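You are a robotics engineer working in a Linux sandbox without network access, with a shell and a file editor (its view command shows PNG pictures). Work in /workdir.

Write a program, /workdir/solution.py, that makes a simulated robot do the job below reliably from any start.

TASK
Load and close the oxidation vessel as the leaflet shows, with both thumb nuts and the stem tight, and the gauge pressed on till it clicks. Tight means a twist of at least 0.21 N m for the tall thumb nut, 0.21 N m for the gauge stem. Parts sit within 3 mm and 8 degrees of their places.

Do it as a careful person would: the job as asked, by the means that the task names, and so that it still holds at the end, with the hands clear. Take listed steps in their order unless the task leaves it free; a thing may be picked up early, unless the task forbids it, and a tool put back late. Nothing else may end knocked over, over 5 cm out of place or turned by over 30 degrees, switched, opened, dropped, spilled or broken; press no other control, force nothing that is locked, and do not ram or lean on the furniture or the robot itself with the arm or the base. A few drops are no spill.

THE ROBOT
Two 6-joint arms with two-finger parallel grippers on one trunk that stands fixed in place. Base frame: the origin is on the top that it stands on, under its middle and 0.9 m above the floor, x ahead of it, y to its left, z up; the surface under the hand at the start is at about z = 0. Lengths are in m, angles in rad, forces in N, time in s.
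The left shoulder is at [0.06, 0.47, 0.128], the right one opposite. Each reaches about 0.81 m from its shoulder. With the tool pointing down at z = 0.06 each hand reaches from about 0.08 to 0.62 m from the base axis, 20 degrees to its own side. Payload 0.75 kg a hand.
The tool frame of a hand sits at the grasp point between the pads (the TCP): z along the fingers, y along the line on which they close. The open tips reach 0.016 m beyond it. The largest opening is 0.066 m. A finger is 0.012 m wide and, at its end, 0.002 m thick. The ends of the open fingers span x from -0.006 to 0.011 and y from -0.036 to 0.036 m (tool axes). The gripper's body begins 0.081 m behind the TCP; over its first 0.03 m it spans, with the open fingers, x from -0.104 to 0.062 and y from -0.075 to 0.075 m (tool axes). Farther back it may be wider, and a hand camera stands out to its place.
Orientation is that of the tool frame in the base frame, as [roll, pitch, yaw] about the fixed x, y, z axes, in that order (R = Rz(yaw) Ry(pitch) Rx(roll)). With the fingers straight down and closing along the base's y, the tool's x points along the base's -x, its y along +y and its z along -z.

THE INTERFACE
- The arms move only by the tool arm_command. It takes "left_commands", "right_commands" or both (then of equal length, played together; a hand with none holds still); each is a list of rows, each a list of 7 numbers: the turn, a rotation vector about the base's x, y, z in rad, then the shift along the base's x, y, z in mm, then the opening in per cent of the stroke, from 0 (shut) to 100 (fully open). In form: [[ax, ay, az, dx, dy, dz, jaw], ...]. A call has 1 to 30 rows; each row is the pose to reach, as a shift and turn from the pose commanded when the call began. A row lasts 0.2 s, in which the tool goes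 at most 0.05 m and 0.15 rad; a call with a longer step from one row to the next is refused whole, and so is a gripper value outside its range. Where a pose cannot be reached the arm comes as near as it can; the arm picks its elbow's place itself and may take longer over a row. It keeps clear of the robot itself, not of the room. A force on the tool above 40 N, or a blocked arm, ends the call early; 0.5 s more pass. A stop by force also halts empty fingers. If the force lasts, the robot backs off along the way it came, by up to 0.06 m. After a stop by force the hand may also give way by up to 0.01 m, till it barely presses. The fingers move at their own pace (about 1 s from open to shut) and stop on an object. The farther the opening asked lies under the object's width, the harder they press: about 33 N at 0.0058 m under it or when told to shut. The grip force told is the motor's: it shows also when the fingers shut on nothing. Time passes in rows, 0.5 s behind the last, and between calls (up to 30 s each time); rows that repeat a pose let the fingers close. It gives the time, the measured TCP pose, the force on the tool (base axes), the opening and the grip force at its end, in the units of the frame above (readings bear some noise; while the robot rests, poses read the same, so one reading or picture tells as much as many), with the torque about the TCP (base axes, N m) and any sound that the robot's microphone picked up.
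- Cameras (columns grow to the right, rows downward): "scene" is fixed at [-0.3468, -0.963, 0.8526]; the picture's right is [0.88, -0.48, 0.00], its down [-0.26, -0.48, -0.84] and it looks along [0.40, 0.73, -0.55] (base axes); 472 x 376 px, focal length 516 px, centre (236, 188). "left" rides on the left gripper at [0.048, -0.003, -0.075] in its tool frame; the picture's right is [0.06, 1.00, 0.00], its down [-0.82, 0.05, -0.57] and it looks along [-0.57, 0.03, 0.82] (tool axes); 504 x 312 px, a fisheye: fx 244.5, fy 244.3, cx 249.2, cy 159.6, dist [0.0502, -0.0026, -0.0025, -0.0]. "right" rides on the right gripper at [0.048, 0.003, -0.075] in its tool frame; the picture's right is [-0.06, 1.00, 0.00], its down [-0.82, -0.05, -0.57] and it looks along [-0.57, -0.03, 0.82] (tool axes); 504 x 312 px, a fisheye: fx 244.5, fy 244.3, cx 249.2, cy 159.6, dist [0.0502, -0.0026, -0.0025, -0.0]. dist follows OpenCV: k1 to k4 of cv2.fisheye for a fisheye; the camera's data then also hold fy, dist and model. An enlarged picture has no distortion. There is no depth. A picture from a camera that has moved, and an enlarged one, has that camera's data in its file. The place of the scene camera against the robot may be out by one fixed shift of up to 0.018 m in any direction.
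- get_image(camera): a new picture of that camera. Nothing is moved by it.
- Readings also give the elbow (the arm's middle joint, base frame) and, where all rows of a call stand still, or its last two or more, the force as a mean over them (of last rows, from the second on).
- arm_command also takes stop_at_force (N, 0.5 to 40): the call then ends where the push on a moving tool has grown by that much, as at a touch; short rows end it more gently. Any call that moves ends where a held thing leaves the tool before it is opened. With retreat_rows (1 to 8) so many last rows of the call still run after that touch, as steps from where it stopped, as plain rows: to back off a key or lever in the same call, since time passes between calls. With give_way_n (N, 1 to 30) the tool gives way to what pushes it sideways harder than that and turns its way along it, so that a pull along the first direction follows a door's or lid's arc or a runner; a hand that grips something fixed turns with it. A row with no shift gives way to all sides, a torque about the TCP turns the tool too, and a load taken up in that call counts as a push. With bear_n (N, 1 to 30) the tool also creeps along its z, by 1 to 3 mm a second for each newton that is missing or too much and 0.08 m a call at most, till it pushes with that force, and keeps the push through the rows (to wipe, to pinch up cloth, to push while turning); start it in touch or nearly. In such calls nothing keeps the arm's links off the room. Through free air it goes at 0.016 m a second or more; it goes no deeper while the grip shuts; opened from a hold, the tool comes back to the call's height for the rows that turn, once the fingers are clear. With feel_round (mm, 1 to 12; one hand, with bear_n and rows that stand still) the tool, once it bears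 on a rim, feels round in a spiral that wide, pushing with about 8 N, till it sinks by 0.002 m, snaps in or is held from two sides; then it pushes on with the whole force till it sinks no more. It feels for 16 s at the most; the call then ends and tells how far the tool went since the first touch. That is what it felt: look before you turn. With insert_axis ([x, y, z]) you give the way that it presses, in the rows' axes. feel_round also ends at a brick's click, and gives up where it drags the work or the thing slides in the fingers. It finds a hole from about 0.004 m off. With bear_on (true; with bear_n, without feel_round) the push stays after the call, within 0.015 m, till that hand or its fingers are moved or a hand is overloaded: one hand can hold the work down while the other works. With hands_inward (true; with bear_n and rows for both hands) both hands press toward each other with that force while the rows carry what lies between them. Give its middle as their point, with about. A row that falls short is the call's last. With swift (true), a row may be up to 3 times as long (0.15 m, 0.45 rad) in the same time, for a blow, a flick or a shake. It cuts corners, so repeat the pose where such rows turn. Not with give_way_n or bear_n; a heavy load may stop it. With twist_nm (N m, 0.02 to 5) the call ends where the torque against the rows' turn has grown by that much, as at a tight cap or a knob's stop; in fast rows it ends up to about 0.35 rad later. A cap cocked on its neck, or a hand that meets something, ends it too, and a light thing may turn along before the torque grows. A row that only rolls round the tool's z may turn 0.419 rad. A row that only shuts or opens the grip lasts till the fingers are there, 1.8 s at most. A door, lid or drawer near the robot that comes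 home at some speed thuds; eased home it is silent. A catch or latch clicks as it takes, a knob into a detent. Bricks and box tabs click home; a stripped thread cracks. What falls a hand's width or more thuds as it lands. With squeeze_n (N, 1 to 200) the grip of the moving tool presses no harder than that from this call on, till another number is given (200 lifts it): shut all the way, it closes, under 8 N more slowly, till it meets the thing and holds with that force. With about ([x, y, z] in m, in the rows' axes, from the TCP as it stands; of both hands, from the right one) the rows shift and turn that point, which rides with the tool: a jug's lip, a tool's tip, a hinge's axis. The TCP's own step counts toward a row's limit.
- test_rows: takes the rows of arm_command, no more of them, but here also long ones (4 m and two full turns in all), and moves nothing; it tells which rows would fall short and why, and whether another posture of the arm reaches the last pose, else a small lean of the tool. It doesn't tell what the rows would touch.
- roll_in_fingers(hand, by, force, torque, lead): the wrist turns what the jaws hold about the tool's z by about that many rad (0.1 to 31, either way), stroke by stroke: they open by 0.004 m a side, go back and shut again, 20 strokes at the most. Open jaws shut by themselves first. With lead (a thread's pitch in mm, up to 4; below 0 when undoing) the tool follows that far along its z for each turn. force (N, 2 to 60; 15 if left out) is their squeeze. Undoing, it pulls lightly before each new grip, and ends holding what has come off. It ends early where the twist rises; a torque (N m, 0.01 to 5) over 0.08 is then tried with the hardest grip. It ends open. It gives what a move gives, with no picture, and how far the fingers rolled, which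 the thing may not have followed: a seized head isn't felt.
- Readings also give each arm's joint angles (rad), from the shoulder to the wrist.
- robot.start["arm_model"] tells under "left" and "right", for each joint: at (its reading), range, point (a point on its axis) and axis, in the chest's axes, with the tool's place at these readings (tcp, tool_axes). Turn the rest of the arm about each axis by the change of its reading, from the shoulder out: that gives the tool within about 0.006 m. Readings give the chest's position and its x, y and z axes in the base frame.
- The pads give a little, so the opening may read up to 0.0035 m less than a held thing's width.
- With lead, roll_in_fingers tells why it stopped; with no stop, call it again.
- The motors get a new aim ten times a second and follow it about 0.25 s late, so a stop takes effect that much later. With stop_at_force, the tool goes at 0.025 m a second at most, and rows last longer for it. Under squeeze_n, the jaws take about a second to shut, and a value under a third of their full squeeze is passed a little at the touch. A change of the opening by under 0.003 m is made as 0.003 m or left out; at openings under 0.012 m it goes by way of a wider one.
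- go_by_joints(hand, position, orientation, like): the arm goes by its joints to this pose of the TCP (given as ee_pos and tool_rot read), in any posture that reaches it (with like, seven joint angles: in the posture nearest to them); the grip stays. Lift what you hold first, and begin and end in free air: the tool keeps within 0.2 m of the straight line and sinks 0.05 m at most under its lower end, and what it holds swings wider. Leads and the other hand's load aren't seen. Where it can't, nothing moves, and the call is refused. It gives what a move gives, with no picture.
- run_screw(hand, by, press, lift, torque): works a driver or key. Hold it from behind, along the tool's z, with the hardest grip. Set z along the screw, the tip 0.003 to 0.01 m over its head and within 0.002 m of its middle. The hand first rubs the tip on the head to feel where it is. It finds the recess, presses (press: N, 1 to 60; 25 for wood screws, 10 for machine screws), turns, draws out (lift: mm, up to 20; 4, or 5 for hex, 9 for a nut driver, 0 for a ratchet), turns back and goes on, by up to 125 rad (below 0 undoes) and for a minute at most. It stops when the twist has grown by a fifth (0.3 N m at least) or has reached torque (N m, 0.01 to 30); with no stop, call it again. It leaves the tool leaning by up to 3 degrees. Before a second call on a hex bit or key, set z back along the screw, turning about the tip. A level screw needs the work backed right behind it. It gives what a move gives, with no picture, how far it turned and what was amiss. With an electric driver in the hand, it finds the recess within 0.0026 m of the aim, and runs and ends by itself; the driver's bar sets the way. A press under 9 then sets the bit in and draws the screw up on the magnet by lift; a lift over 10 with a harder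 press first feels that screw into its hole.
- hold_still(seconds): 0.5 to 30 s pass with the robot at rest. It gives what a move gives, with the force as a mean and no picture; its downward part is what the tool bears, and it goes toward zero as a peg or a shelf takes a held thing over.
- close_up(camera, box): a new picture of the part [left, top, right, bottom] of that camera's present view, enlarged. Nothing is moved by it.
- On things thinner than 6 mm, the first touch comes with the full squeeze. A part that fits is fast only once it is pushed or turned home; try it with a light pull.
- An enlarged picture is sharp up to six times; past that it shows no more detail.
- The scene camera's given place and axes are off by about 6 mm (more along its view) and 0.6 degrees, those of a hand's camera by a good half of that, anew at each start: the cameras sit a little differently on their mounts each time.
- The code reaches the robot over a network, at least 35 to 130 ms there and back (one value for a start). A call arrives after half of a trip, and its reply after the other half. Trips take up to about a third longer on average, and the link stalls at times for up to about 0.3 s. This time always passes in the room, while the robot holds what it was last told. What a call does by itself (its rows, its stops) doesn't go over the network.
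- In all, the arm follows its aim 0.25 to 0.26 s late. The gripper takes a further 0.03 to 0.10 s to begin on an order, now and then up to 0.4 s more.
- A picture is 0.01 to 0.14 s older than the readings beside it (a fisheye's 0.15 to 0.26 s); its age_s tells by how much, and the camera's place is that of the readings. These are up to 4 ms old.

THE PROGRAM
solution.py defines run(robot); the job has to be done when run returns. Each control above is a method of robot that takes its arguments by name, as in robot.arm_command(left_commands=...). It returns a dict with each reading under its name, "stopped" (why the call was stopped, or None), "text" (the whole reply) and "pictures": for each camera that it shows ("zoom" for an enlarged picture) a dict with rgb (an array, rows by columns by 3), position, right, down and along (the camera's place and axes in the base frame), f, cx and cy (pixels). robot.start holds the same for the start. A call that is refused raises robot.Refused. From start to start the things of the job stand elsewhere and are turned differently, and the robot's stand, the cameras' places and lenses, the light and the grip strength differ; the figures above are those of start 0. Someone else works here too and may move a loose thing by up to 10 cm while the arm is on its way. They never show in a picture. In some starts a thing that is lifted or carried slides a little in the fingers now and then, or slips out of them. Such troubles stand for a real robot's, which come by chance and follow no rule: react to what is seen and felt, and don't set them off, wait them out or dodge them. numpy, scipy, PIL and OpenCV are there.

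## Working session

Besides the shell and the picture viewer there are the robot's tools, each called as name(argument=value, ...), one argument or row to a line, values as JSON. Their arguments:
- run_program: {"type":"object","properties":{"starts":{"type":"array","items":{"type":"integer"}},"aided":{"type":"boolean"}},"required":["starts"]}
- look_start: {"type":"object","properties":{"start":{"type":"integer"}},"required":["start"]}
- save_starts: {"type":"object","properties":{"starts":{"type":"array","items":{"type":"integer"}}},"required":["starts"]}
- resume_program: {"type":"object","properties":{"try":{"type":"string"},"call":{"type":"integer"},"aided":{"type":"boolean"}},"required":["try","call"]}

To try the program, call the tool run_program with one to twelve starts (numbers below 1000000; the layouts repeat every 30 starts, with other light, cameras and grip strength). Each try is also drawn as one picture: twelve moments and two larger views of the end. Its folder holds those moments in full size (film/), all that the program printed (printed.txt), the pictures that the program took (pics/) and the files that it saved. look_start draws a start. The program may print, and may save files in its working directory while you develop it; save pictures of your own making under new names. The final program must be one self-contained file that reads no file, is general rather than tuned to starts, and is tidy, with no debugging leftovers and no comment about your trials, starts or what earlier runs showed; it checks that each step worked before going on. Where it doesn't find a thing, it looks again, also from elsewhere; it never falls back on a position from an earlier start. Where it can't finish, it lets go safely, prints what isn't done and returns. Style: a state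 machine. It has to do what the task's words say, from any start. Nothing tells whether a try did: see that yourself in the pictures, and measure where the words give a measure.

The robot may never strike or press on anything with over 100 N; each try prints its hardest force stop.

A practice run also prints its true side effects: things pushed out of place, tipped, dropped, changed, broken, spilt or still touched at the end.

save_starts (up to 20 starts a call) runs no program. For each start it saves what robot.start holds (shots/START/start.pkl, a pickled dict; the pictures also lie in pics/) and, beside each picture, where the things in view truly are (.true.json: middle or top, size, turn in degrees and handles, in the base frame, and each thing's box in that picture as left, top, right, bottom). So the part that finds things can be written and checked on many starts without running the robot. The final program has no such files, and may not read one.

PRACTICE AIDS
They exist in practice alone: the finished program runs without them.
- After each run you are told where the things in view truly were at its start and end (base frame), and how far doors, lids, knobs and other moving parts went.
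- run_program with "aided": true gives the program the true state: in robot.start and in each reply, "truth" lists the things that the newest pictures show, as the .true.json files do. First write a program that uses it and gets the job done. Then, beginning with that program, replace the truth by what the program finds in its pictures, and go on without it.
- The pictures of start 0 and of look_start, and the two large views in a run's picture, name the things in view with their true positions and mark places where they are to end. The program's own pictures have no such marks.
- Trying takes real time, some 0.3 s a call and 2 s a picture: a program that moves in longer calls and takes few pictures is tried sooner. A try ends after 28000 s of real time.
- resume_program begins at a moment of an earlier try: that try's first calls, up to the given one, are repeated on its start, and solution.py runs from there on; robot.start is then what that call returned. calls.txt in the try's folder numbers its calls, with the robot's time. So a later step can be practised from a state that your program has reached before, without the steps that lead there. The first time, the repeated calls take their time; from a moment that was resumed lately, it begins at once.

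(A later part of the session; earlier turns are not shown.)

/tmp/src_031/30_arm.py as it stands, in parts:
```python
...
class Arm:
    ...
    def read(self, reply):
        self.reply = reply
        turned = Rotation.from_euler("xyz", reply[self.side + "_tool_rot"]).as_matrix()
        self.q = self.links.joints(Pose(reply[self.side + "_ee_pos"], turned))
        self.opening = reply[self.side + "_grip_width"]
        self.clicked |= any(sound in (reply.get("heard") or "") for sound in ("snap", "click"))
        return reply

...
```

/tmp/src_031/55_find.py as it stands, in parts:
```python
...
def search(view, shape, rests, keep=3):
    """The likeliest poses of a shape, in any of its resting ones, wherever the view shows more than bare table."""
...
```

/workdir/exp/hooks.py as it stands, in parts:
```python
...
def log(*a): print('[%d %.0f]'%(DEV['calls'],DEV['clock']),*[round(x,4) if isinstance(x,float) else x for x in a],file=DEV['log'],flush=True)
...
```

run_program(
  starts=[31,32,34,35,39,40,44,47,49,52,55,57],
  aided=true,
)

```text
start 31: the program ran to its end; ended at 828 s after 442 calls; force stops 0; side effects: none; picture: runs/031_start31/film.png
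truly, at the start (base frame, m): glass liner middle [0.298, -0.161, 0.042], turned 103.0 degrees; copper coil middle [0.305, 0.191, 0.037], turned -3.0 degrees; white liner cover middle [0.315, 0.086, 0.009], turned 5.0 degrees; hold-down spring middle [0.377, 0.072, 0.008], turned -152.0 degrees; black seal ring middle [0.147, 0.203, 0.018], turned -85.0 degrees; steel vessel head middle [0.272, -0.281, 0.025], turned 10.0 degrees; steel washer middle [0.153, 0.133, 0.017], turned -85.0 degrees; steel washer middle [0.158, 0.083, 0.017], turned -85.0 degrees; copper gasket middle [0.091, -0.261, 0.017], turned -80.0 degrees; tall thumb nut middle [0.11, -0.075, 0.012], turned 42.0 degrees; tall thumb nut middle [0.047, -0.217, 0.017], turned -103.0 degrees; gauge stem middle [0.386, 0.001, 0.012], turned 81.0 degrees; pressure gauge middle [0.139, -0.16, 0.02], turned 156.0 degrees; rib board middle [0.153, 0.143, 0.008], turned -85.0 degrees; leaflet middle [0.551, -0.076, 0.133], turned -81.0 degrees; peg board middle [0.089, -0.249, 0.011], turned -80.0 degrees
truly, at the end (base frame, m): glass liner middle [0.241, -0.03, 0.062], turned -168.0 degrees; copper coil middle [0.24, -0.03, 0.061], turned 57.0 degrees; white liner cover middle [0.24, -0.03, 0.11], turned 66.0 degrees; hold-down spring middle [0.24, -0.031, 0.118], turned -8.0 degrees; black seal ring middle [0.241, -0.029, 0.09], turned 100.0 degrees; steel vessel head middle [0.24, -0.03, 0.117], turned 90.0 degrees; steel washer middle [0.24, -0.092, 0.101], turned 21.0 degrees; steel washer middle [0.239, 0.032, 0.101], turned -174.0 degrees; copper gasket middle [0.091, -0.261, 0.017], turned -80.0 degrees; tall thumb nut middle [0.24, 0.032, 0.122], turned -6.0 degrees; tall thumb nut middle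 [0.047, -0.217, 0.017], turned -103.0 degrees; gauge stem middle [0.386, 0.001, 0.012], turned 81.0 degrees; pressure gauge middle [0.139, -0.16, 0.02], turned 156.0 degrees; steel ball pot middle [0.257, -0.652, 0.016], turned -78.0 degrees; black ball cup middle [0.15, -0.65, 0.006], turned -90.0 degrees; peg board middle [0.089, -0.249, 0.011], turned -80.0 degrees
reach: the nut is not where it was
reach: the nut is not where it was
reach: the nut is not where it was
reach: the nut is not where it was
reach: the nut is not where it was
reach: the nut is not where it was
reach: the nut is not where it was
reach: the nut is not where it was
reach: the nut is not where it was
reach: the nut is not where it was
Not done: nut, nut, gasket, stem, gauge

start 32: the program ran to its end; ended at 439 s after 328 calls; force stops 0; side effects: none; picture: runs/031_start32/film.png
truly, at the start (base frame, m): glass liner middle [0.412, -0.048, 0.042], turned -168.0 degrees; copper coil middle [0.326, 0.097, 0.037], turned 89.0 degrees; white liner cover middle [0.127, 0.353, 0.009], turned -130.0 degrees; hold-down spring middle [0.124, 0.134, 0.008], turned -5.0 degrees; black seal ring middle [0.306, 0.312, 0.018], turned -84.0 degrees; steel vessel head middle [0.344, -0.184, 0.025], turned -117.0 degrees; steel washer middle [0.314, 0.243, 0.017], turned -84.0 degrees; steel washer middle [0.319, 0.193, 0.017], turned -84.0 degrees; copper gasket middle [0.214, -0.199, 0.017], turned -82.0 degrees; tall thumb nut middle [0.121, -0.168, 0.012], turned -29.0 degrees; tall thumb nut middle [0.236, -0.065, 0.012], turned 78.0 degrees; gauge stem middle [0.06, -0.101, 0.012], turned 139.0 degrees; pressure gauge middle [0.166, -0.354, 0.02], turned 93.0 degrees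; peg board middle [0.213, -0.187, 0.011], turned -82.0 degrees; rib board middle [0.312, 0.253, 0.008], turned -84.0 degrees; leaflet middle [0.569, -0.134, 0.133], turned -87.0 degrees
truly, at the end (base frame, m): glass liner middle [0.291, 0.02, 0.062], turned -168.0 degrees; copper coil middle [0.291, 0.02, 0.061], turned -104.0 degrees; white liner cover middle [0.127, 0.353, 0.009], turned -130.0 degrees; hold-down spring middle [0.124, 0.134, 0.008], turned -5.0 degrees; black seal ring middle [0.306, 0.312, 0.018], turned -84.0 degrees; steel vessel head middle [0.344, -0.184, 0.025], turned -117.0 degrees; steel washer middle [0.314, 0.243, 0.017], turned -84.0 degrees; steel washer middle [0.319, 0.193, 0.017], turned -84.0 degrees; copper gasket middle [0.214, -0.199, 0.017], turned -82.0 degrees; tall thumb nut middle [0.121, -0.168, 0.012], turned -29.0 degrees; tall thumb nut middle [0.236, -0.065, 0.012], turned 78.0 degrees; gauge stem middle [0.06, -0.101, 0.012], turned 139.0 degrees; pressure gauge middle [0.166, -0.354, 0.02], turned 93.0 degrees; steel ball pot middle [0.307, -0.602, 0.016], turned -78.0 degrees; black ball cup middle [0.2, -0.6, 0.006], turned -90.0 degrees; rib board middle [0.312, 0.253, 0.008], turned -84.0 degrees
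lift: the fingers have missed the cover
lift: the fingers have missed the cover
lift: the fingers have missed the cover
lift: the fingers have missed the cover
lift: the fingers have missed the cover
lift: the fingers have missed the cover
lift: the fingers have missed the cover
lift: the fingers have missed the cover
lift: the fingers have missed the cover
lift: the fingers have missed the cover
Not done: cover, spring, ring, head, washer, washer, nut, nut, gasket, stem, gauge

start 34: the program ran to its end; ended at 1722 s after 981 calls; force stops 0; side effects: none; picture: runs/031_start34/film.png
truly, at the start (base frame, m): glass liner middle [0.443, 0.157, 0.042], turned 153.0 degrees; copper coil middle [0.55, 0.284, 0.037], turned 124.0 degrees; white liner cover middle [0.388, -0.012, 0.009], turned 159.0 degrees; hold-down spring middle [0.171, 0.017, 0.008], turned -180.0 degrees; black seal ring middle [0.23, 0.248, 0.018], turned -77.0 degrees; steel vessel head middle [0.322, -0.268, 0.025], turned -73.0 degrees; steel washer middle [0.246, 0.18, 0.017], turned -77.0 degrees; steel washer middle [0.257, 0.131, 0.017], turned -77.0 degrees; copper gasket middle [0.137, -0.176, 0.017], turned -67.0 degrees; tall thumb nut middle [0.097, 0.147, 0.012], turned -173.0 degrees; tall thumb nut middle [0.221, -0.314, 0.014], turned -167.0 degrees; gauge stem middle [0.396, -0.092, 0.012], turned 53.0 degrees; pressure gauge middle [0.328, -0.105, 0.02], turned -115.0 degrees; rib board middle [0.244, 0.19, 0.008], turned -77.0 degrees; steel ball pot middle [0.307, -0.602, 0.016], turned -78.0 degrees; black ball cup middle [0.2, -0.6, 0.006], turned -90.0 degrees
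truly, at the end (base frame, m): glass liner middle [0.289, 0.019, 0.062], turned -45.0 degrees; copper coil middle [0.29, 0.02, 0.061], turned 179.0 degrees; white liner cover middle [0.29, 0.019, 0.11], turned 144.0 degrees; hold-down spring middle [0.289, 0.019, 0.118], turned -153.0 degrees; black seal ring middle [0.289, 0.019, 0.09], turned 95.0 degrees; steel vessel head middle [0.29, 0.02, 0.117], turned 90.0 degrees; steel washer middle [0.29, 0.082, 0.101], turned 178.0 degrees; steel washer middle [0.289, -0.042, 0.101], turned -148.0 degrees; copper gasket middle [0.29, 0.02, 0.133], turned 163.0 degrees; tall thumb nut middle [0.29, -0.042, 0.122], turned -22.0 degrees; tall thumb nut middle [0.29, 0.082, 0.122], turned -85.0 degrees; gauge stem middle [0.29, 0.02, 0.164], turned -177.0 degrees; pressure gauge middle [0.328, -0.105, 0.02], turned -115.0 degrees; steel ball pot middle [0.307, -0.602, 0.016], turned -78.0 degrees; black ball cup middle [0.2, -0.6, 0.006], turned -90.0 degrees; bronze thrust disc middle [0.2, -0.7, 0.005], turned -90.0 degrees
insert: the coil does not go in
check: the ring is not on its seat
reach: the nut is not where it was
check: the nut is not on its seat
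lift: the nut is not in the hand
find: the gauge is not to be seen
find: the gauge is not to be seen
find: the gauge is not to be seen
find: the gauge is not to be seen
find: the gauge is not to be seen
find: the gauge is not to be seen
find: the gauge is not to be seen
find: the gauge is not to be seen
find: the gauge is not to be seen
find: the gauge is not to be seen
Not done: gauge

start 35: the program ran to its end; ended at 1801 s after 1019 calls; force stops 0; side effects: none; picture: runs/031_start35/film.png
truly, at the start (base frame, m): glass liner middle [0.375, 0.165, 0.042], turned -98.0 degrees; copper coil middle [0.443, 0.132, 0.037], turned 28.0 degrees; white liner cover middle [0.376, 0.305, 0.009], turned -95.0 degrees; hold-down spring middle [0.522, 0.279, 0.008], turned 121.0 degrees; black seal ring middle [0.174, 0.1, 0.018], turned -105.0 degrees; steel vessel head middle [0.433, -0.224, 0.025], turned 58.0 degrees; steel washer middle [0.156, 0.033, 0.017], turned -105.0 degrees; steel washer middle [0.143, -0.016, 0.017], turned -105.0 degrees; copper gasket middle [0.296, -0.233, 0.017], turned -94.0 degrees; tall thumb nut middle [0.408, 0.051, 0.012], turned -175.0 degrees; tall thumb nut middle [0.303, -0.372, 0.014], turned 160.0 degrees; gauge stem middle [0.268, -0.04, 0.012], turned 63.0 degrees; pressure gauge middle [0.145, -0.317, 0.02], turned 153.0 degrees; peg board middle [0.297, -0.222, 0.011], turned -94.0 degrees; rib board middle [0.159, 0.042, 0.008], turned -105.0 degrees; leaflet middle [0.646, -0.089, 0.133], turned -89.0 degrees
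truly, at the end (base frame, m): glass liner middle [0.34, -0.03, 0.062], turned -158.0 degrees; copper coil middle [0.341, -0.03, 0.061], turned -27.0 degrees; white liner cover middle [0.135, -0.098, 0.009], turned 35.0 degrees; hold-down spring middle [0.232, -0.11, 0.008], turned 167.0 degrees; black seal ring middle [0.414, -0.038, 0.006], turned -73.0 degrees; steel vessel head middle [0.34, -0.03, 0.113], turned 89.0 degrees; steel washer middle [0.339, -0.092, 0.097], turned 179.0 degrees; steel washer middle [0.341, 0.032, 0.097], turned -142.0 degrees; copper gasket middle [0.34, -0.031, 0.129], turned 100.0 degrees; tall thumb nut middle [0.34, -0.092, 0.122], turned 50.0 degrees; tall thumb nut middle [0.34, 0.032, 0.122], turned -75.0 degrees; gauge stem middle [0.34, -0.03, 0.16], turned -39.0 degrees; pressure gauge middle [0.145, -0.317, 0.02], turned 153.0 degrees; steel ball pot middle [0.357, -0.652, 0.016], turned -78.0 degrees; black ball cup middle [0.25, -0.65, 0.006], turned -90.0 degrees; peg board middle [0.297, -0.222, 0.011], turned -94.0 degrees
insert: the head does not go in
reach: the nut is not where it was
tighten: the fingers have lost the stem
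tighten: the fingers have lost the stem
find: the gauge is not to be seen
find: the gauge is not to be seen
find: the gauge is not to be seen
find: the gauge is not to be seen
find: the gauge is not to be seen
find: the gauge is not to be seen
find: the gauge is not to be seen
find: the gauge is not to be seen
find: the gauge is not to be seen
find: the gauge is not to be seen
Not done: gauge

start 39: the program ran to its end; ended at 1456 s after 824 calls; force stops 0; side effects: none; picture: runs/031_start39/film.png
truly, at the start (base frame, m): glass liner middle [0.263, 0.346, 0.042], turned 19.0 degrees; copper coil middle [0.302, 0.045, 0.037], turned 82.0 degrees; white liner cover middle [-0.007, 0.195, 0.009], turned 18.0 degrees; hold-down spring middle [0.208, 0.107, 0.008], turned -95.0 degrees; black seal ring middle [0.127, 0.221, 0.018], turned -87.0 degrees; steel vessel head middle [0.256, -0.227, 0.025], turned 6.0 degrees; steel washer middle [0.131, 0.151, 0.017], turned -87.0 degrees; steel washer middle [0.134, 0.101, 0.017], turned -87.0 degrees; copper gasket middle [0.018, -0.19, 0.017], turned -107.0 degrees; tall thumb nut middle [0.251, -0.311, 0.012], turned 133.0 degrees; tall thumb nut middle [0.12, -0.213, 0.014], turned -89.0 degrees; gauge stem middle [0.28, -0.065, 0.012], turned 63.0 degrees; pressure gauge middle [0.203, -0.124, 0.02], turned -57.0 degrees; leaflet middle [0.51, 0.019, 0.133], turned -74.0 degrees; rib board middle [0.13, 0.162, 0.008], turned -87.0 degrees; peg board middle [0.021, -0.178, 0.011], turned -107.0 degrees
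truly, at the end (base frame, m): glass liner middle [0.189, 0.02, 0.062], turned 180.0 degrees; copper coil middle [0.19, 0.019, 0.061], turned -120.0 degrees; hold-down spring middle [0.189, 0.019, 0.118], turned -12.0 degrees; black seal ring middle [0.188, 0.02, 0.09], turned 81.0 degrees; steel vessel head middle [0.19, 0.019, 0.117], turned 90.0 degrees; steel washer middle [0.19, -0.042, 0.101], turned -178.0 degrees; steel washer middle [0.19, 0.082, 0.101], turned 168.0 degrees; tall thumb nut middle [0.19, 0.082, 0.122], turned 23.0 degrees; tall thumb nut middle [0.19, -0.042, 0.122], turned 5.0 degrees; gauge stem middle [0.19, 0.019, 0.164], turned -40.0 degrees; pressure gauge middle [0.19, 0.019, 0.204], turned 166.0 degrees; steel ball pot middle [0.207, -0.602, 0.016], turned -78.0 degrees; leaflet middle [0.449, -0.75, 0.133], turned -90.0 degrees; black ball cup middle [0.1, -0.6, 0.006], turned -90.0 degrees
lift: the spring is not in the hand
check: the ring is not on its seat
tighten: the fingers have lost the nut
find: the gauge is not to be seen
insert: the gauge does not go in
The vessel is loaded and closed.

start 40: the program ran to its end; ended at 1669 s after 927 calls; force stops 0; side effects: none; picture: runs/031_start40/film.png
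truly, at the start (base frame, m): glass liner middle [0.554, 0.194, 0.042], turned 155.0 degrees; copper coil middle [0.388, 0.066, 0.037], turned 55.0 degrees; white liner cover middle [0.409, 0.316, 0.009], turned 168.0 degrees; hold-down spring middle [0.058, 0.124, 0.008], turned -92.0 degrees; black seal ring middle [0.244, 0.272, 0.018], turned -56.0 degrees; steel vessel head middle [0.426, -0.336, 0.025], turned 39.0 degrees; steel washer middle [0.282, 0.214, 0.017], turned -56.0 degrees; steel washer middle [0.31, 0.172, 0.017], turned -56.0 degrees; copper gasket middle [0.133, -0.142, 0.017], turned -73.0 degrees; tall thumb nut middle [0.455, -0.046, 0.012], turned -156.0 degrees; tall thumb nut middle [0.366, -0.126, 0.014], turned 91.0 degrees; gauge stem middle [0.438, -0.195, 0.012], turned 159.0 degrees; pressure gauge middle [0.268, -0.011, 0.02], turned -147.0 degrees; rib board middle [0.277, 0.222, 0.008], turned -56.0 degrees; peg board middle [0.129, -0.131, 0.011], turned -73.0 degrees; leaflet middle [0.646, -0.142, 0.133], turned -83.0 degrees
truly, at the end (base frame, m): glass liner middle [0.341, -0.03, 0.062], turned 124.0 degrees; copper coil middle [0.341, -0.031, 0.061], turned -4.0 degrees; white liner cover middle [0.341, -0.03, 0.11], turned 43.0 degrees; hold-down spring middle [0.341, -0.031, 0.118], turned 24.0 degrees; black seal ring middle [0.34, -0.03, 0.09], turned 109.0 degrees; steel vessel head middle [0.341, -0.03, 0.117], turned 90.0 degrees; steel washer middle [0.34, 0.032, 0.101], turned -12.0 degrees; steel washer middle [0.34, -0.091, 0.101], turned -162.0 degrees; copper gasket middle [0.341, -0.03, 0.133], turned -166.0 degrees; tall thumb nut middle [0.34, -0.092, 0.122], turned 19.0 degrees; tall thumb nut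 middle [0.34, 0.032, 0.122], turned -32.0 degrees; gauge stem middle [0.341, -0.03, 0.164], turned -13.0 degrees; pressure gauge middle [0.341, -0.03, 0.203], turned 178.0 degrees; steel ball pot middle [0.357, -0.652, 0.016], turned -78.0 degrees; black ball cup middle [0.25, -0.65, 0.006], turned -90.0 degrees; rib board middle [0.276, 0.224, 0.008], turned -56.0 degrees
reach: the gauge is not where it was
reach: the gauge is not where it was
insert: the gauge does not go in
press: the gauge does not click
press: the gauge does not click
press: the gauge does not click
press: the gauge does not click
press: the gauge does not click
press: the gauge does not click
Not done: gauge

start 44: the program ran to its end; ended at 1313 s after 731 calls; force stops 0; side effects: none; picture: runs/031_start44/film.png
truly, at the start (base frame, m): glass liner middle [0.609, 0.18, 0.042], turned -3.0 degrees; copper coil middle [0.136, 0.297, 0.037], turned 163.0 degrees; white liner cover middle [0.527, 0.311, 0.009], turned -33.0 degrees; hold-down spring middle [0.491, -0.044, 0.008], turned 1.0 degrees; black seal ring middle [0.361, 0.19, 0.018], turned -128.0 degrees; steel vessel head middle [0.408, -0.188, 0.025], turned -104.0 degrees; steel washer middle [0.318, 0.135, 0.017], turned -128.0 degrees; steel washer middle [0.287, 0.095, 0.017], turned -128.0 degrees; copper gasket middle [0.157, -0.227, 0.017], turned -97.0 degrees; tall thumb nut middle [0.497, -0.286, 0.012], turned -87.0 degrees; tall thumb nut middle [0.434, -0.03, 0.014], turned -78.0 degrees; gauge stem middle [0.291, -0.104, 0.012], turned 99.0 degrees; pressure gauge middle [0.178, -0.158, 0.028], turned -9.0 degrees; rib board middle [0.324, 0.142, 0.008], turned -128.0 degrees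; peg board middle [0.159, -0.215, 0.011], turned -97.0 degrees; leaflet middle [0.635, -0.085, 0.133], turned -91.0 degrees
truly, at the end (base frame, m): glass liner middle [0.34, -0.031, 0.062], turned -45.0 degrees; copper coil middle [0.34, -0.031, 0.061], turned 59.0 degrees; black seal ring middle [0.34, -0.032, 0.09], turned 115.0 degrees; steel vessel head middle [0.34, -0.031, 0.117], turned -90.0 degrees; steel washer middle [0.34, -0.092, 0.101], turned 169.0 degrees; steel washer middle [0.341, 0.032, 0.101], turned -177.0 degrees; copper gasket middle [0.341, -0.03, 0.133], turned 24.0 degrees; tall thumb nut middle [0.34, -0.092, 0.122], turned 5.0 degrees; tall thumb nut middle [0.34, 0.032, 0.122], turned -49.0 degrees; gauge stem middle [0.34, -0.031, 0.164], turned -172.0 degrees; pressure gauge middle [0.34, -0.031, 0.203], turned 68.0 degrees; steel ball pot middle [0.357, -0.652, 0.016], turned -78.0 degrees; black ball cup middle [0.25, -0.65, 0.006], turned -90.0 degrees; computer mouse middle [0.08, 0.628, 0.019], turned -95.0 degrees; bronze thrust disc middle [0.25, -0.75, 0.005], turned -90.0 degrees; peg board middle [0.159, -0.215, 0.011], turned -97.0 degrees
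check: the ring is not on its seat
The vessel is loaded and closed.

start 47: the program ran to its end; ended at 1493 s after 835 calls; force stops 0; side effects: none; picture: runs/031_start47/film.png
truly, at the start (base frame, m): glass liner middle [0.357, 0.341, 0.042], turned 122.0 degrees; copper coil middle [0.212, 0.037, 0.037], turned -5.0 degrees; white liner cover middle [0.379, 0.134, 0.009], turned 145.0 degrees; hold-down spring middle [0.45, 0.152, 0.008], turned 33.0 degrees; black seal ring middle [0.246, 0.288, 0.018], turned -126.0 degrees; steel vessel head middle [0.337, -0.304, 0.025], turned -121.0 degrees; steel washer middle [0.205, 0.232, 0.017], turned -126.0 degrees; steel washer middle [0.176, 0.191, 0.017], turned -126.0 degrees; copper gasket middle [0.189, -0.201, 0.017], turned -84.0 degrees; tall thumb nut middle [0.074, -0.13, 0.012], turned 162.0 degrees; tall thumb nut middle [0.076, -0.299, 0.014], turned 65.0 degrees; gauge stem middle [0.337, -0.054, 0.012], turned 163.0 degrees; pressure gauge middle [0.278, -0.083, 0.02], turned 79.0 degrees; rib board middle [0.211, 0.24, 0.008], turned -126.0 degrees; steel ball pot middle [0.307, -0.602, 0.016], turned -78.0 degrees; black ball cup middle [0.2, -0.6, 0.006], turned -90.0 degrees
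truly, at the end (base frame, m): glass liner middle [0.29, 0.02, 0.062], turned -57.0 degrees; copper coil middle [0.29, 0.019, 0.061], turned 51.0 degrees; white liner cover middle [0.289, 0.019, 0.11], turned -149.0 degrees; black seal ring middle [0.29, 0.019, 0.09], turned 89.0 degrees; steel vessel head middle [0.29, 0.019, 0.117], turned 89.0 degrees; steel washer middle [0.29, 0.082, 0.101], turned 173.0 degrees; steel washer middle [0.29, -0.042, 0.101], turned -174.0 degrees; tall thumb nut middle [0.29, -0.042, 0.122], turned -6.0 degrees; tall thumb nut middle [0.29, 0.082, 0.122], turned -108.0 degrees; gauge stem middle [0.29, 0.019, 0.164], turned 121.0 degrees; pressure gauge middle [0.29, 0.019, 0.204], turned -5.0 degrees; steel ball pot middle [0.307, -0.602, 0.016], turned -78.0 degrees; black ball cup middle [0.2, -0.6, 0.006], turned -90.0 degrees; rib board middle [0.211, 0.24, 0.008], turned -126.0 degrees; bronze thrust disc middle [0.2, -0.7, 0.005], turned -90.0 degrees; leaflet middle [0.549, -0.75, 0.133], turned -90.0 degrees
lift: the gauge is not in the hand
reach: the gauge is not where it was
insert: the gauge does not go in
The vessel is loaded and closed.

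start 49: the program ran to its end; ended at 1537 s after 917 calls; force stops 0; side effects: none; picture: runs/031_start49/film.png
truly, at the start (base frame, m): glass liner middle [0.056, 0.31, 0.042], turned 33.0 degrees; copper coil middle [0.374, 0.498, 0.037], turned -2.0 degrees; white liner cover middle [0.255, 0.311, 0.009], turned 162.0 degrees; hold-down spring middle [0.319, 0.341, 0.008], turned 142.0 degrees; black seal ring middle [0.256, 0.538, 0.018], turned -102.0 degrees; steel vessel head middle [0.356, -0.01, 0.025], turned -126.0 degrees; steel washer middle [0.242, 0.47, 0.017], turned -102.0 degrees; steel washer middle [0.231, 0.421, 0.017], turned -102.0 degrees; copper gasket middle [0.154, 0.091, 0.017], turned -61.0 degrees; tall thumb nut middle [0.319, 0.135, 0.012], turned 48.0 degrees; tall thumb nut middle [0.392, 0.153, 0.014], turned 165.0 degrees; gauge stem middle [0.409, 0.248, 0.012], turned -62.0 degrees; pressure gauge middle [0.108, -0.064, 0.02], turned 144.0 degrees; rib board middle [0.244, 0.479, 0.008], turned -102.0 degrees; steel ball pot middle [0.307, -0.402, 0.016], turned -78.0 degrees; bronze thrust disc middle [0.2, -0.5, 0.005], turned -90.0 degrees
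truly, at the end (base frame, m): copper coil middle [0.29, 0.22, 0.061], turned -178.0 degrees; white liner cover middle [0.29, 0.22, 0.11], turned -110.0 degrees; hold-down spring middle [0.291, 0.22, 0.118], turned -26.0 degrees; black seal ring middle [0.289, 0.22, 0.09], turned -15.0 degrees; steel vessel head middle [0.29, 0.219, 0.117], turned -90.0 degrees; steel washer middle [0.29, 0.158, 0.101], turned -176.0 degrees; steel washer middle [0.29, 0.281, 0.101], turned -12.0 degrees; copper gasket middle [0.29, 0.22, 0.133], turned 89.0 degrees; tall thumb nut middle [0.29, 0.282, 0.122], turned 171.0 degrees; tall thumb nut middle [0.29, 0.158, 0.122], turned -77.0 degrees; gauge stem middle [0.29, 0.219, 0.164], turned -149.0 degrees; pressure gauge middle [0.108, -0.064, 0.02], turned 144.0 degrees; steel ball pot middle [0.307, -0.402, 0.016], turned -78.0 degrees; rib board middle [0.244, 0.479, 0.008], turned -102.0 degrees; bronze thrust disc middle [0.2, -0.5, 0.005], turned -90.0 degrees; black ball cup middle [0.2, -0.4, 0.006], turned -90.0 degrees
find: the gauge is not to be seen
find: the gauge is not to be seen
find: the gauge is not to be seen
find: the gauge is not to be seen
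find: the gauge is not to be seen
find: the gauge is not to be seen
find: the gauge is not to be seen
find: the gauge is not to be seen
find: the gauge is not to be seen
find: the gauge is not to be seen
Not done: gauge

start 52: the program ran to its end; ended at 1649 s after 939 calls; force stops 0; side effects: none; picture: runs/031_start52/film.png
truly, at the start (base frame, m): glass liner middle [0.215, 0.177, 0.042], turned -14.0 degrees; copper coil middle [0.35, 0.207, 0.037], turned 171.0 degrees; white liner cover middle [0.467, 0.221, 0.009], turned -100.0 degrees; hold-down spring middle [0.405, 0.376, 0.008], turned 15.0 degrees; black seal ring middle [0.106, 0.256, 0.018], turned -92.0 degrees; steel vessel head middle [0.272, -0.1, 0.025], turned 143.0 degrees; steel washer middle [0.104, 0.186, 0.017], turned -92.0 degrees; steel washer middle [0.102, 0.136, 0.017], turned -92.0 degrees; copper gasket middle [0.106, -0.188, 0.017], turned -110.0 degrees; tall thumb nut middle [0.121, -0.242, 0.016], turned -30.0 degrees; tall thumb nut middle [0.099, -0.007, 0.012], turned 0.0 degrees; gauge stem middle [0.292, 0.021, 0.012], turned 62.0 degrees; pressure gauge middle [0.038, -0.271, 0.02], turned -176.0 degrees; leaflet middle [0.525, -0.074, 0.133], turned -86.0 degrees; rib board middle [0.104, 0.196, 0.008], turned -92.0 degrees; peg board middle [0.11, -0.176, 0.011], turned -110.0 degrees
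truly, at the end (base frame, m): glass liner middle [0.24, 0.07, 0.062], turned 79.0 degrees; copper coil middle [0.24, 0.069, 0.061], turned -24.0 degrees; white liner cover middle [0.24, 0.07, 0.11], turned -9.0 degrees; black seal ring middle [0.24, 0.069, 0.09], turned 91.0 degrees; steel vessel head middle [0.24, 0.07, 0.117], turned 89.0 degrees; steel washer middle [0.241, 0.132, 0.101], turned -163.0 degrees; steel washer middle [0.24, 0.008, 0.101], turned 178.0 degrees; copper gasket middle [0.24, 0.071, 0.133], turned -18.0 degrees; tall thumb nut middle [0.24, 0.132, 0.122], turned 28.0 degrees; tall thumb nut middle [0.24, 0.008, 0.122], turned -113.0 degrees; gauge stem middle [0.24, 0.07, 0.164], turned -131.0 degrees; pressure gauge middle [0.038, -0.271, 0.02], turned -176.0 degrees; steel ball pot middle [0.257, -0.552, 0.016], turned -78.0 degrees; black ball cup middle [0.15, -0.55, 0.006], turned -90.0 degrees; bronze thrust disc middle [0.15, -0.65, 0.005], turned -90.0 degrees; leaflet middle [0.499, -0.7, 0.133], turned -90.0 degrees
find: the gauge is not to be seen
find: the gauge is not to be seen
find: the gauge is not to be seen
find: the gauge is not to be seen
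find: the gauge is not to be seen
find: the gauge is not to be seen
find: the gauge is not to be seen
find: the gauge is not to be seen
find: the gauge is not to be seen
find: the gauge is not to be seen
Not done: gauge

start 55: the program ran to its end; ended at 1695 s after 945 calls; force stops 0; side effects: none; picture: runs/031_start55/film.png
truly, at the start (base frame, m): glass liner middle [0.356, 0.15, 0.042], turned 162.0 degrees; copper coil middle [0.378, 0.082, 0.037], turned 171.0 degrees; white liner cover middle [0.198, 0.062, 0.009], turned -28.0 degrees; hold-down spring middle [0.141, 0.296, 0.008], turned 83.0 degrees; black seal ring middle [0.254, 0.283, 0.018], turned -94.0 degrees; steel vessel head middle [0.393, -0.215, 0.025], turned -86.0 degrees; steel washer middle [0.249, 0.213, 0.017], turned -94.0 degrees; steel washer middle [0.245, 0.163, 0.017], turned -94.0 degrees; copper gasket middle [0.222, -0.189, 0.017], turned -94.0 degrees; tall thumb nut middle [0.186, -0.253, 0.016], turned 176.0 degrees; tall thumb nut middle [0.128, -0.124, 0.014], turned 149.0 degrees; gauge stem middle [0.328, -0.035, 0.012], turned -154.0 degrees; pressure gauge middle [0.216, -0.351, 0.02], turned 90.0 degrees; rib board middle [0.249, 0.223, 0.008], turned -94.0 degrees; peg board middle [0.223, -0.177, 0.011], turned -94.0 degrees; leaflet middle [0.587, -0.144, 0.133], turned -96.0 degrees
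truly, at the end (base frame, m): glass liner middle [0.29, 0.019, 0.062], turned -29.0 degrees; copper coil middle [0.289, 0.02, 0.061], turned -158.0 degrees; white liner cover middle [0.29, 0.019, 0.11], turned -177.0 degrees; hold-down spring middle [0.29, 0.018, 0.118], turned 144.0 degrees; black seal ring middle [0.291, 0.019, 0.09], turned 91.0 degrees; steel vessel head middle [0.29, 0.019, 0.117], turned 89.0 degrees; steel washer middle [0.291, -0.042, 0.101], turned -21.0 degrees; steel washer middle [0.29, 0.082, 0.101], turned -19.0 degrees; copper gasket middle [0.29, 0.019, 0.133], turned 147.0 degrees; tall thumb nut middle [0.29, -0.042, 0.122], turned 22.0 degrees; tall thumb nut middle [0.29, 0.082, 0.122], turned 8.0 degrees; gauge stem middle [0.29, 0.019, 0.164], turned -6.0 degrees; pressure gauge middle [0.216, -0.351, 0.02], turned 90.0 degrees; steel ball pot middle [0.307, -0.602, 0.016], turned -78.0 degrees; black ball cup middle [0.2, -0.6, 0.006], turned -90.0 degrees; rib board middle [0.249, 0.226, 0.008], turned -94.0 degrees
find: the gauge is not to be seen
find: the gauge is not to be seen
find: the gauge is not to be seen
find: the gauge is not to be seen
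find: the gauge is not to be seen
find: the gauge is not to be seen
find: the gauge is not to be seen
find: the gauge is not to be seen
find: the gauge is not to be seen
find: the gauge is not to be seen
Not done: gauge

start 57: the program ran to its end; ended at 936 s after 516 calls; force stops 0; side effects: none; picture: runs/031_start57/film.png
truly, at the start (base frame, m): glass liner middle [0.383, -0.01, 0.042], turned 116.0 degrees; copper coil middle [0.312, 0.354, 0.037], turned -85.0 degrees; white liner cover middle [0.369, 0.28, 0.009], turned 111.0 degrees; hold-down spring middle [0.08, 0.298, 0.008], turned -52.0 degrees; black seal ring middle [0.235, 0.264, 0.018], turned -105.0 degrees; steel vessel head middle [0.439, -0.293, 0.025], turned -55.0 degrees; steel washer middle [0.218, 0.196, 0.017], turned -105.0 degrees; steel washer middle [0.205, 0.148, 0.017], turned -105.0 degrees; copper gasket middle [0.13, -0.078, 0.017], turned -74.0 degrees; tall thumb nut middle [0.41, 0.147, 0.012], turned 77.0 degrees; tall thumb nut middle [0.321, 0.164, 0.014], turned -24.0 degrees; gauge stem middle [0.246, 0.058, 0.012], turned 174.0 degrees; pressure gauge middle [0.117, -0.197, 0.02], turned 178.0 degrees; steel ball pot middle [0.357, -0.552, 0.016], turned -78.0 degrees; rib board middle [0.22, 0.206, 0.008], turned -105.0 degrees; black ball cup middle [0.25, -0.55, 0.006], turned -90.0 degrees
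truly, at the end (base frame, m): glass liner middle [0.34, 0.071, 0.062], turned -150.0 degrees; copper coil middle [0.339, 0.071, 0.061], turned 80.0 degrees; white liner cover middle [0.339, 0.07, 0.11], turned -70.0 degrees; hold-down spring middle [0.339, 0.07, 0.118], turned 54.0 degrees; black seal ring middle [0.206, -0.038, 0.002], turned 119.0 degrees; steel vessel head middle [0.584, -0.227, 0.029], turned -91.0 degrees; steel washer middle [0.218, 0.196, 0.017], turned -105.0 degrees; steel washer middle [0.205, 0.148, 0.017], turned -105.0 degrees; copper gasket middle [0.13, -0.078, 0.017], turned -74.0 degrees; tall thumb nut middle [0.41, 0.147, 0.012], turned 77.0 degrees; tall thumb nut middle [0.321, 0.164, 0.014], turned -24.0 degrees; gauge stem middle [0.246, 0.058, 0.012], turned 174.0 degrees; pressure gauge middle [0.117, -0.197, 0.02], turned 178.0 degrees; steel ball pot middle [0.357, -0.552, 0.016], turned -78.0 degrees; black ball cup middle [0.25, -0.55, 0.006], turned -90.0 degrees; bronze thrust disc middle [0.25, -0.65, 0.005], turned -90.0 degrees
carry: the left arm was stopped: stopped in row 29 (left hand): the held thing left the tool; the commanded pose is now the measured one
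carry: the right arm was stopped: stopped in row 8 (right hand): the held thing left the tool; the commanded pose is now the measured one
find: the head is not to be seen
find: the head is not to be seen
find: the head is not to be seen
find: the head is not to be seen
find: the head is not to be seen
find: the head is not to be seen
find: the head is not to be seen
find: the head is not to be seen
find: the head is not to be seen
Not done: head, washer, washer, nut, nut, gasket, stem, gauge
```

```bash
cd /workdir; for s in 57 35; do echo "=== $s"; grep -n -E "TROUBLE|heard|STOP" runs/031_start$s/log.txt | cut -c1-200 | head -12; done; W=230 dev/lg 031_start57 128 215 "approach" | head -120
```

```text
=== 57
230:[171 318] STOP arm_command stopped in row 29 (left hand): the held thing left the tool; the commanded pose is now the measured one
232:[171 318] TROUBLE carry the left arm was stopped: stopped in row 29 (left hand): the held thing left the tool; the commanded pose is now the measured one [([0.206, -0.038, 0.002], 0, 0.0, 119.0)]
254:[187 347] STOP arm_command stopped in row 8 (right hand): the held thing left the tool; the commanded pose is now the measured one
255:[187 347] NOTE arm_command heard thud
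258:[187 347] TROUBLE carry the right arm was stopped: stopped in row 8 (right hand): the held thing left the tool; the commanded pose is now the measured one [([0.584, -0.227, 0.029], 96, -0.009, -91
267:[226 413] TROUBLE find the head is not to be seen [([0.584, -0.227, 0.029], 96, -0.009, -91.0)]
276:[262 477] TROUBLE find the head is not to be seen [([0.584, -0.227, 0.029], 96, -0.009, -91.0)]
285:[298 540] TROUBLE find the head is not to be seen [([0.584, -0.227, 0.029], 96, -0.009, -91.0)]
294:[334 605] TROUBLE find the head is not to be seen [([0.584, -0.227, 0.029], 96, -0.009, -91.0)]
303:[370 668] TROUBLE find the head is not to be seen [([0.584, -0.227, 0.029], 96, -0.009, -91.0)]
312:[406 733] TROUBLE find the head is not to be seen [([0.584, -0.227, 0.029], 96, -0.009, -91.0)]
321:[442 797] TROUBLE find the head is not to be seen [([0.584, -0.227, 0.029], 96, -0.009, -91.0)]
=== 35
258:[187 348] NOTE arm_command heard thud
301:[212 386] TROUBLE insert the head does not go in [([0.34, -0.03, 0.121], 2, 0.093, 90.0)]
519:[390 719] TROUBLE reach the nut is not where it was [([0.124, -0.099, 0.012], 78, -0.008, 51.0), ([0.34, 0.032, 0.122], 0, 0.102, -15.0)]
574:[435 796] STOP arm_command stopped in row 10 (right hand): the torque grew by the amount asked; the commanded pose is now the measured one
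892:[698 1296] TROUBLE tighten the fingers have lost the stem [([0.344, -0.028, 0.162], 3, 0.131, -37.0)]
952:[735 1357] TROUBLE tighten the fingers have lost the stem [([0.34, -0.033, 0.163], 2, 0.131, -37.0)]
990:[783 1432] TROUBLE find the gauge is not to be seen [([0.145, -0.317, 0.02], 0, 0.0, 153.0)]
994:[809 1472] TROUBLE find the gauge is not to be seen [([0.145, -0.317, 0.02], 0, 0.0, 153.0)]
998:[835 1512] TROUBLE find the gauge is not to be seen [([0.145, -0.317, 0.02], 0, 0.0, 153.0)]
1002:[861 1553] TROUBLE find the gauge is not to be seen [([0.145, -0.317, 0.02], 0, 0.0, 153.0)]
1006:[887 1593] TROUBLE find the gauge is not to be seen [([0.145, -0.317, 0.02], 0, 0.0, 153.0)]
1010:[913 1633] TROUBLE find the gauge is not to be seen [([0.145, -0.317, 0.02], 0, 0.0, 153.0)]
[128 248] f057_COVER q 0.59 n 403 p [345. 65. 106.9] d [-0. -0. 0.] lean 0.2
[128 248] f058_mix q 0.49 n 898 p [343.8 65.5 -1.4] d [-0. 0.2 -0.3] lean 0.5
[128 248] miss [-0.23 0.51 -0.3 ] [0.22 -0.09 -0. ]
[128 248] STATE insert cover left
[130 250] f059_COVER q 0.58 n 387 p [345.3 64.1 101. ] d [-0. 0. 0.] lean 0.5
[130 250] f060_mix q 0.49 n 861 p [343.7 65.6 -2.4] d [0.2 -0.3 -1. ] lean 0.9
[130 250] lowered [0.25 -0.71 2.63] wanted 0.0 0.4854 [0.6, -1.4, 12.1]
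[130 250] TRUTH insert cover [([0.341, 0.069, 0.109], 0, 0.101, -70.0)]
[130 250] STATE release cover left
[133 254] STATE check cover left
[134 254] f061_mix q 0.53 n 884 p [343.3 65.9 -0.3] d [-0.5 0.4 2. ] lean 0.8
[134 254] f062_COVER q 0.66 n 606 p [344.3 65.5 101.1] d [-0.3 0.3 0.6] lean 0.3
[134 254] inspect cover 0.6616 [0.27 0.22 0.6 ] 0.6926
[134 254] TRUTH check cover [([0.34, 0.071, 0.11], 0, 0.101, -70.0)]
[134 254] STATE plan spring left
[134 254] PLAN 0.74 left (22.4, 9, 4) tilt 0 [-1.44 1.67 2.46 0.06 0.81 -0.13] None
[134 254] STATE reach spring left
[137 261] f063_SPRING q 0.51 n 245 p [86.6 295.9 -0.5] d [2.6 1.5 -0.6] lean 0.1
[140 267] f064_SPRING q 0.47 n 450 p [87. 295.2 -2.2] d [0.4 -0.7 -1.7] lean 0.2
[140 267] grasp miss [-1.3 0.72 18.32] 0.017
[142 268] f065_SPRING q 0.55 n 506 p [87.1 294.9 -2.9] d [0.2 -0.2 -0.7] lean 1.1
[142 268] grasp miss [-1.1 0.87 1.85]
[143 269] TRUTH reach spring [([0.08, 0.298, 0.008], 0, 0.0, -52.0)]
[143 269] STATE lift spring left
[144 271] closed 0.022 8.5
[146 273] f066_SPRING q 0.52 n 440 p [86.7 293.9 38.6] d [0.4 -0.1 -0.3] lean 1.9
[146 273] held 0.022 [0.95 0.33 10.77] [-0.29 -1.22 -0.57]
[146 273] STATE carry spring left
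[147 279] STATE align spring left
[148 279] f067_SPRING q 0.51 n 262 p [342.9 62.2 134.8] d [-2.4 -1.1 1.9] lean 10.2
[148 279] f068_mix q 0.50 n 1225 p [343.3 65.7 1.1] d [-0.1 -0.7 1.1] lean 0.6
[148 279] miss [-0.71 3. -11.99] [-4.28 9.25 0. ]
[150 282] f069_SPRING q 0.55 n 230 p [342.6 65. 122.5] d [-0. 0. 0.1] lean 0.3
[150 282] f070_mix q 0.57 n 1086 p [343.5 65.8 0.5] d [0.4 0.3 -0.5] lean 0.3
[150 282] miss [0.23 0.72 -0.2 ] [0.28 0.19 -0. ]
[154 291] f071_SPRING q 0.55 n 217 p [342.9 65.3 118.7] d [-0. -0. -0.1] lean 0.2
[154 291] f072_mix q 0.59 n 1044 p [343.4 65.6 0.5] d [-0.1 -0.1 -0.1] lean 0.3
[154 291] miss [-0.08 0.32 3.59] [0.17 -0.01 0. ]
[154 291] STATE insert spring left
[156 292] f073_SPRING q 0.59 n 178 p [343.3 64.5 110.7] d [0. 0.1 -0.4] lean 0.8
[156 292] f074_mix q 0.62 n 1001 p [343.3 65.8 0.1] d [-0. -0.3 -0.3] lean 0.5
[156 292] lowered [0.39 -0.43 0.78] wanted 0.0 0.8317 [0.5, -1.2, 4.0]
[156 292] TRUTH insert spring [([0.341, 0.07, 0.12], 10, 0.109, 54.0)]
[156 292] STATE release spring left
[159 296] STATE check spring left
[160 296] f075_mix q 0.47 n 1040 p [343.6 65.4 0.3] d [0.2 -0.2 0.2] lean 0.4
[160 296] f076_SPRING q 0.51 n 294 p [342.1 64.2 113. ] d [-1.1 -0.8 2.9] lean 2.6
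[160 296] inspect spring 0.5058 [-0.68 0.87 2.89] 2.2181
[160 296] TRUTH check spring [([0.339, 0.07, 0.118], 0, 0.11, 54.0)]
[160 296] STATE plan ring left
[160 296] PLAN 1.00 left (5.7, 2, 1.5) tilt 0 [-0.94 1.35 2.06 0.06 0.9 -0.67] None
[160 296] STATE reach ring left
[163 303] f077_RING q 0.77 n 338 p [240.6 261.1 16. ] d [1.2 0.5 -0.2] lean 0.4
[165 306] f078_RING q 0.67 n 474 p [240.5 260.9 16.3] d [-0. -0.2 0.3] lean 0.3
[165 306] grasp miss [-0.46 -0.51 8.88] 0.0085
[167 308] f079_RING q 0.65 n 487 p [240.3 260.7 16.1] d [-0.2 -0.2 -0.2] lean 0.3
[167 308] grasp miss [-1.2 -0.2 -0.1]
[167 308] TRUTH reach ring [([0.235, 0.264, 0.018], 0, 0.016, -105.0)]
[167 308] STATE lift ring left
[168 310] closed 0.0056 13.1
[170 311] f080_RING q 0.64 n 431 p [237.9 261.9 58. ] d [-2. 0.8 -0.1] lean 1.4
[170 311] held 0.0053 [3.83 26.78 12.81] [-1.1 -1.32 0.27]
[170 311] STATE carry ring left
[171 318] STOP arm_command stopped in row 29 (left hand): the held thing left the tool; the commanded pose is now the measured one
[171 318] NOTE arm_command stopped in row 29 (left hand) the held thing left the tool; the commanded pose is now the measured one
[171 318] TROUBLE carry the left arm was stopped: stopped in row 29 (left hand): the held thing left the tool; the commanded pose is now the measured one [([0.206, -0.038, 0.002], 0, 0.0, 119.0)]
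[171 318] STATE recover ring left
[174 322] STATE check ring left
[175 322] f081_mix q 0.42 n 1794 p [344.3 65.7 3.6] d [1.7 -0.2 3.6] lean 0.4
[175 322] f082_RING q 0.51 n 119 p [343. 65.5 87.7] d [-1.7 -0.6 -3.6] lean 3.4
[175 322] inspect ring 0.5053 [-0.67 1.67 -3.66] 3.0221
[175 322] TRUTH check ring [([0.206, -0.038, 0.002], 0, 0.0, 119.0)]
[175 322] STATE plan head left
[176 329] PLAN 0.43 right (56, 26, 10) tilt -30 [0.27 1.17 1.92 0.71 0.56 -1.39] None
[176 329] STATE reach head right
[179 335] f083_HEAD q 0.68 n 562 p [439.3 -297.9 3.6] d [1.3 -0.2 1.4] lean 0.3
[181 338] f084_HEAD q 0.67 n 658 p [439.3 -297.9 3.5] d [-0.1 0. -0. ] lean 0.3
[181 338] grasp miss [0.72 0.22 42.08] 0.0416
[183 340] f085_HEAD q 0.72 n 682 p [440.1 -297.5 3.8] d [0.7 0.5 0.2] lean 0.6
[183 340] grasp miss [1.37 -0.79 1.08]
[183 340] TRUTH reach head [([0.439, -0.293, 0.025], 0, 0.0, -55.0)]
[183 340] STATE lift head right
[184 342] closed 0.0556 32.7
[186 344] f086_HEAD q 0.62 n 596 p [432.3 -298.8 36.8] d [-0. -0.3 -0.1] lean 1.2
[186 344] held 0.0556 [6.33 -0.15 6.14] [-0.11 -0.28 0.44]
[186 344] STATE carry head right
[187 347] STOP arm_command stopped in row 8 (right hand): the held thing left the tool; the commanded pose is now the measured one
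[187 347] NOTE arm_command heard thud
[187 347] NOTE arm_command stopped in row 8 (right hand) the held thing left the tool; the commanded pose is now the measured one
[187 347] big miss right [104.9 -288. 29.4] [-2.6 5.4 29.7] q0 [0.29 1.26 1.88 0.56 0.65 -1.19] q [0.5 1.26 1.41 0.21 1.04 -0.55] dq [-715. 553. 735. 606. -168. -1359.]
[187 347] TROUBLE carry the right arm was stopped: stopped in row 8 (right hand): the held thing left the tool; the commanded pose is now the measured one [([0.584, -0.227, 0.029], 96, -0.009, -91.0)]
[187 347] STATE recover head right
[190 351] STATE find head right
[192 354] candidates [(0.12), (0.08), (0.06)]
[194 358] candidates [(0.12), (0.09), (0.09), (0.07)]
[196 360] candidates [(0.14), (0.13), (0.12), (0.09), (0.09), (0.07)]
[198 363] candidates [(0.14), (0.14), (0.14), (0.13), (0.1), (0.1)]
[200 367] candidates [(0.16), (0.14), (0.14), (0.14), (0.13), (0.12)]
```

```bash
cd /workdir && cat > dev/slides.py <<'EOF'
import re,glob,sys
for d in sorted(glob.glob('/workdir/runs/%s_*'%sys.argv[1])):
    L=open(d+'/log.txt').read().split('\n'); out=[]; state=part=None; first=False
    for l in L:
        m=re.search(r'STATE (\w+) (\w+)',l)
        if m: state,part=m.groups(); first=state in('lift','align','set_down')
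        m=re.search(r'f(\d+)_([A-Z]+) q ([\d.]+) n (\d+) p \[(.*?)\] d \[(.*?)\] lean ([\d.]+)',l)
        if m and first:
            dd=[float(x) for x in m[6].split()]; n=sum(x*x for x in dd)**.5
            if n>2.2 or float(m[3])<.3 or state=='align' and float(m[7])>5: out.append('%s:%s f%s q%s d%s lean%s'%(state,part,m[1],m[3],dd,m[7]))
            first=False
        if 'TROUBLE' in l and ('hand' in l or 'left the tool' in l): out.append('!! '+l[:60]+l[l.rfind('[(['):])
    print(d[-7:],*out,sep='\n    ')
EOF
python3 dev/slides.py 031
```

```text
start31
    align:spring f066 q0.55 d[-0.9, 0.8, 1.4] lean10.8
start32
start34
    !! [475 888] TROUBLE lift the nut is not in the hand [([0.29, -[([0.29, -0.042, 0.122], 0, 0.102, 83.0), ([0.29, 0.082, 0.122], 0, 0.102, -25.0)]
start35
    align:spring f065 q0.59 d[-0.7, 0.9, 1.9] lean12.5
    lift:nut f153 q0.49 d[-2.6, 0.7, -1.4] lean89.7
start39
    !! [152 302] TROUBLE lift the spring is not in the hand [([0.20[([0.207, 0.109, 0.008], 0, 0.0, -96.0)]
    lift:spring f069 q0.51 d[-0.5, -1.2, -2.0] lean1.7
    lift:ring f081 q0.64 d[-2.5, 0.2, 0.2] lean1.5
    set_down:stem f244 q0.38 d[-2.2, -3.0, -2.3] lean12.2
    lift:gauge f280 q0.62 d[0.8, 1.4, 4.0] lean42.0
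    align:gauge f291 q0.61 d[0.1, 1.2, -2.2] lean4.4
start40
    align:spring f071 q0.56 d[-1.7, 2.3, 3.0] lean0.6
    align:gasket f210 q0.58 d[0.2, -1.1, -2.4] lean7.5
    lift:gauge f268 q0.26 d[-0.0, 0.3, 1.1] lean30.4
    align:gauge f269 q0.35 d[-0.2, -0.1, 0.4] lean11.4
start44
    lift:gauge f280 q0.72 d[-2.3, 0.6, 2.2] lean1.4
start47
    align:cover f055 q0.48 d[0.1, 0.0, -5.5] lean0.5
    lift:ring f086 q0.23 d[-1.2, 0.9, -0.4] lean4.8
    align:ring f087 q0.30 d[0.5, 0.1, 2.7] lean8.7
    align:washer f121 q0.62 d[0.1, 1.0, 2.1] lean4.7
    set_down:nut f156 q0.75 d[-0.3, -0.3, -2.7] lean1.0
    align:stem f253 q0.57 d[-0.1, -0.1, -2.7] lean0.7
    !! [733 1306] TROUBLE lift the gauge is not in the hand [([0.27[([0.274, -0.086, 0.02], 0, 0.0, 82.0)]
    align:gauge f290 q0.57 d[1.4, 0.7, 4.4] lean1.2
    set_down:gauge f302 q0.59 d[0.8, -1.4, -4.3] lean0.3
start49
    align:washer f133 q0.64 d[0.1, 0.2, 1.6] lean5.4
start52
    lift:nut f151 q0.41 d[0.6, 0.7, -2.1] lean0.7
    lift:stem f231 q0.58 d[0.1, 0.8, 3.6] lean94.7
start55
start57
    align:spring f067 q0.51 d[-2.4, -1.1, 1.9] lean10.2
    !! [171 318] TROUBLE carry the left arm was stopped: stopped in[([0.206, -0.038, 0.002], 0, 0.0, 119.0)]
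    !! [187 347] TROUBLE carry the right arm was stopped: stopped i[([0.584, -0.227, 0.029], 96, -0.009, -91.0)]
```

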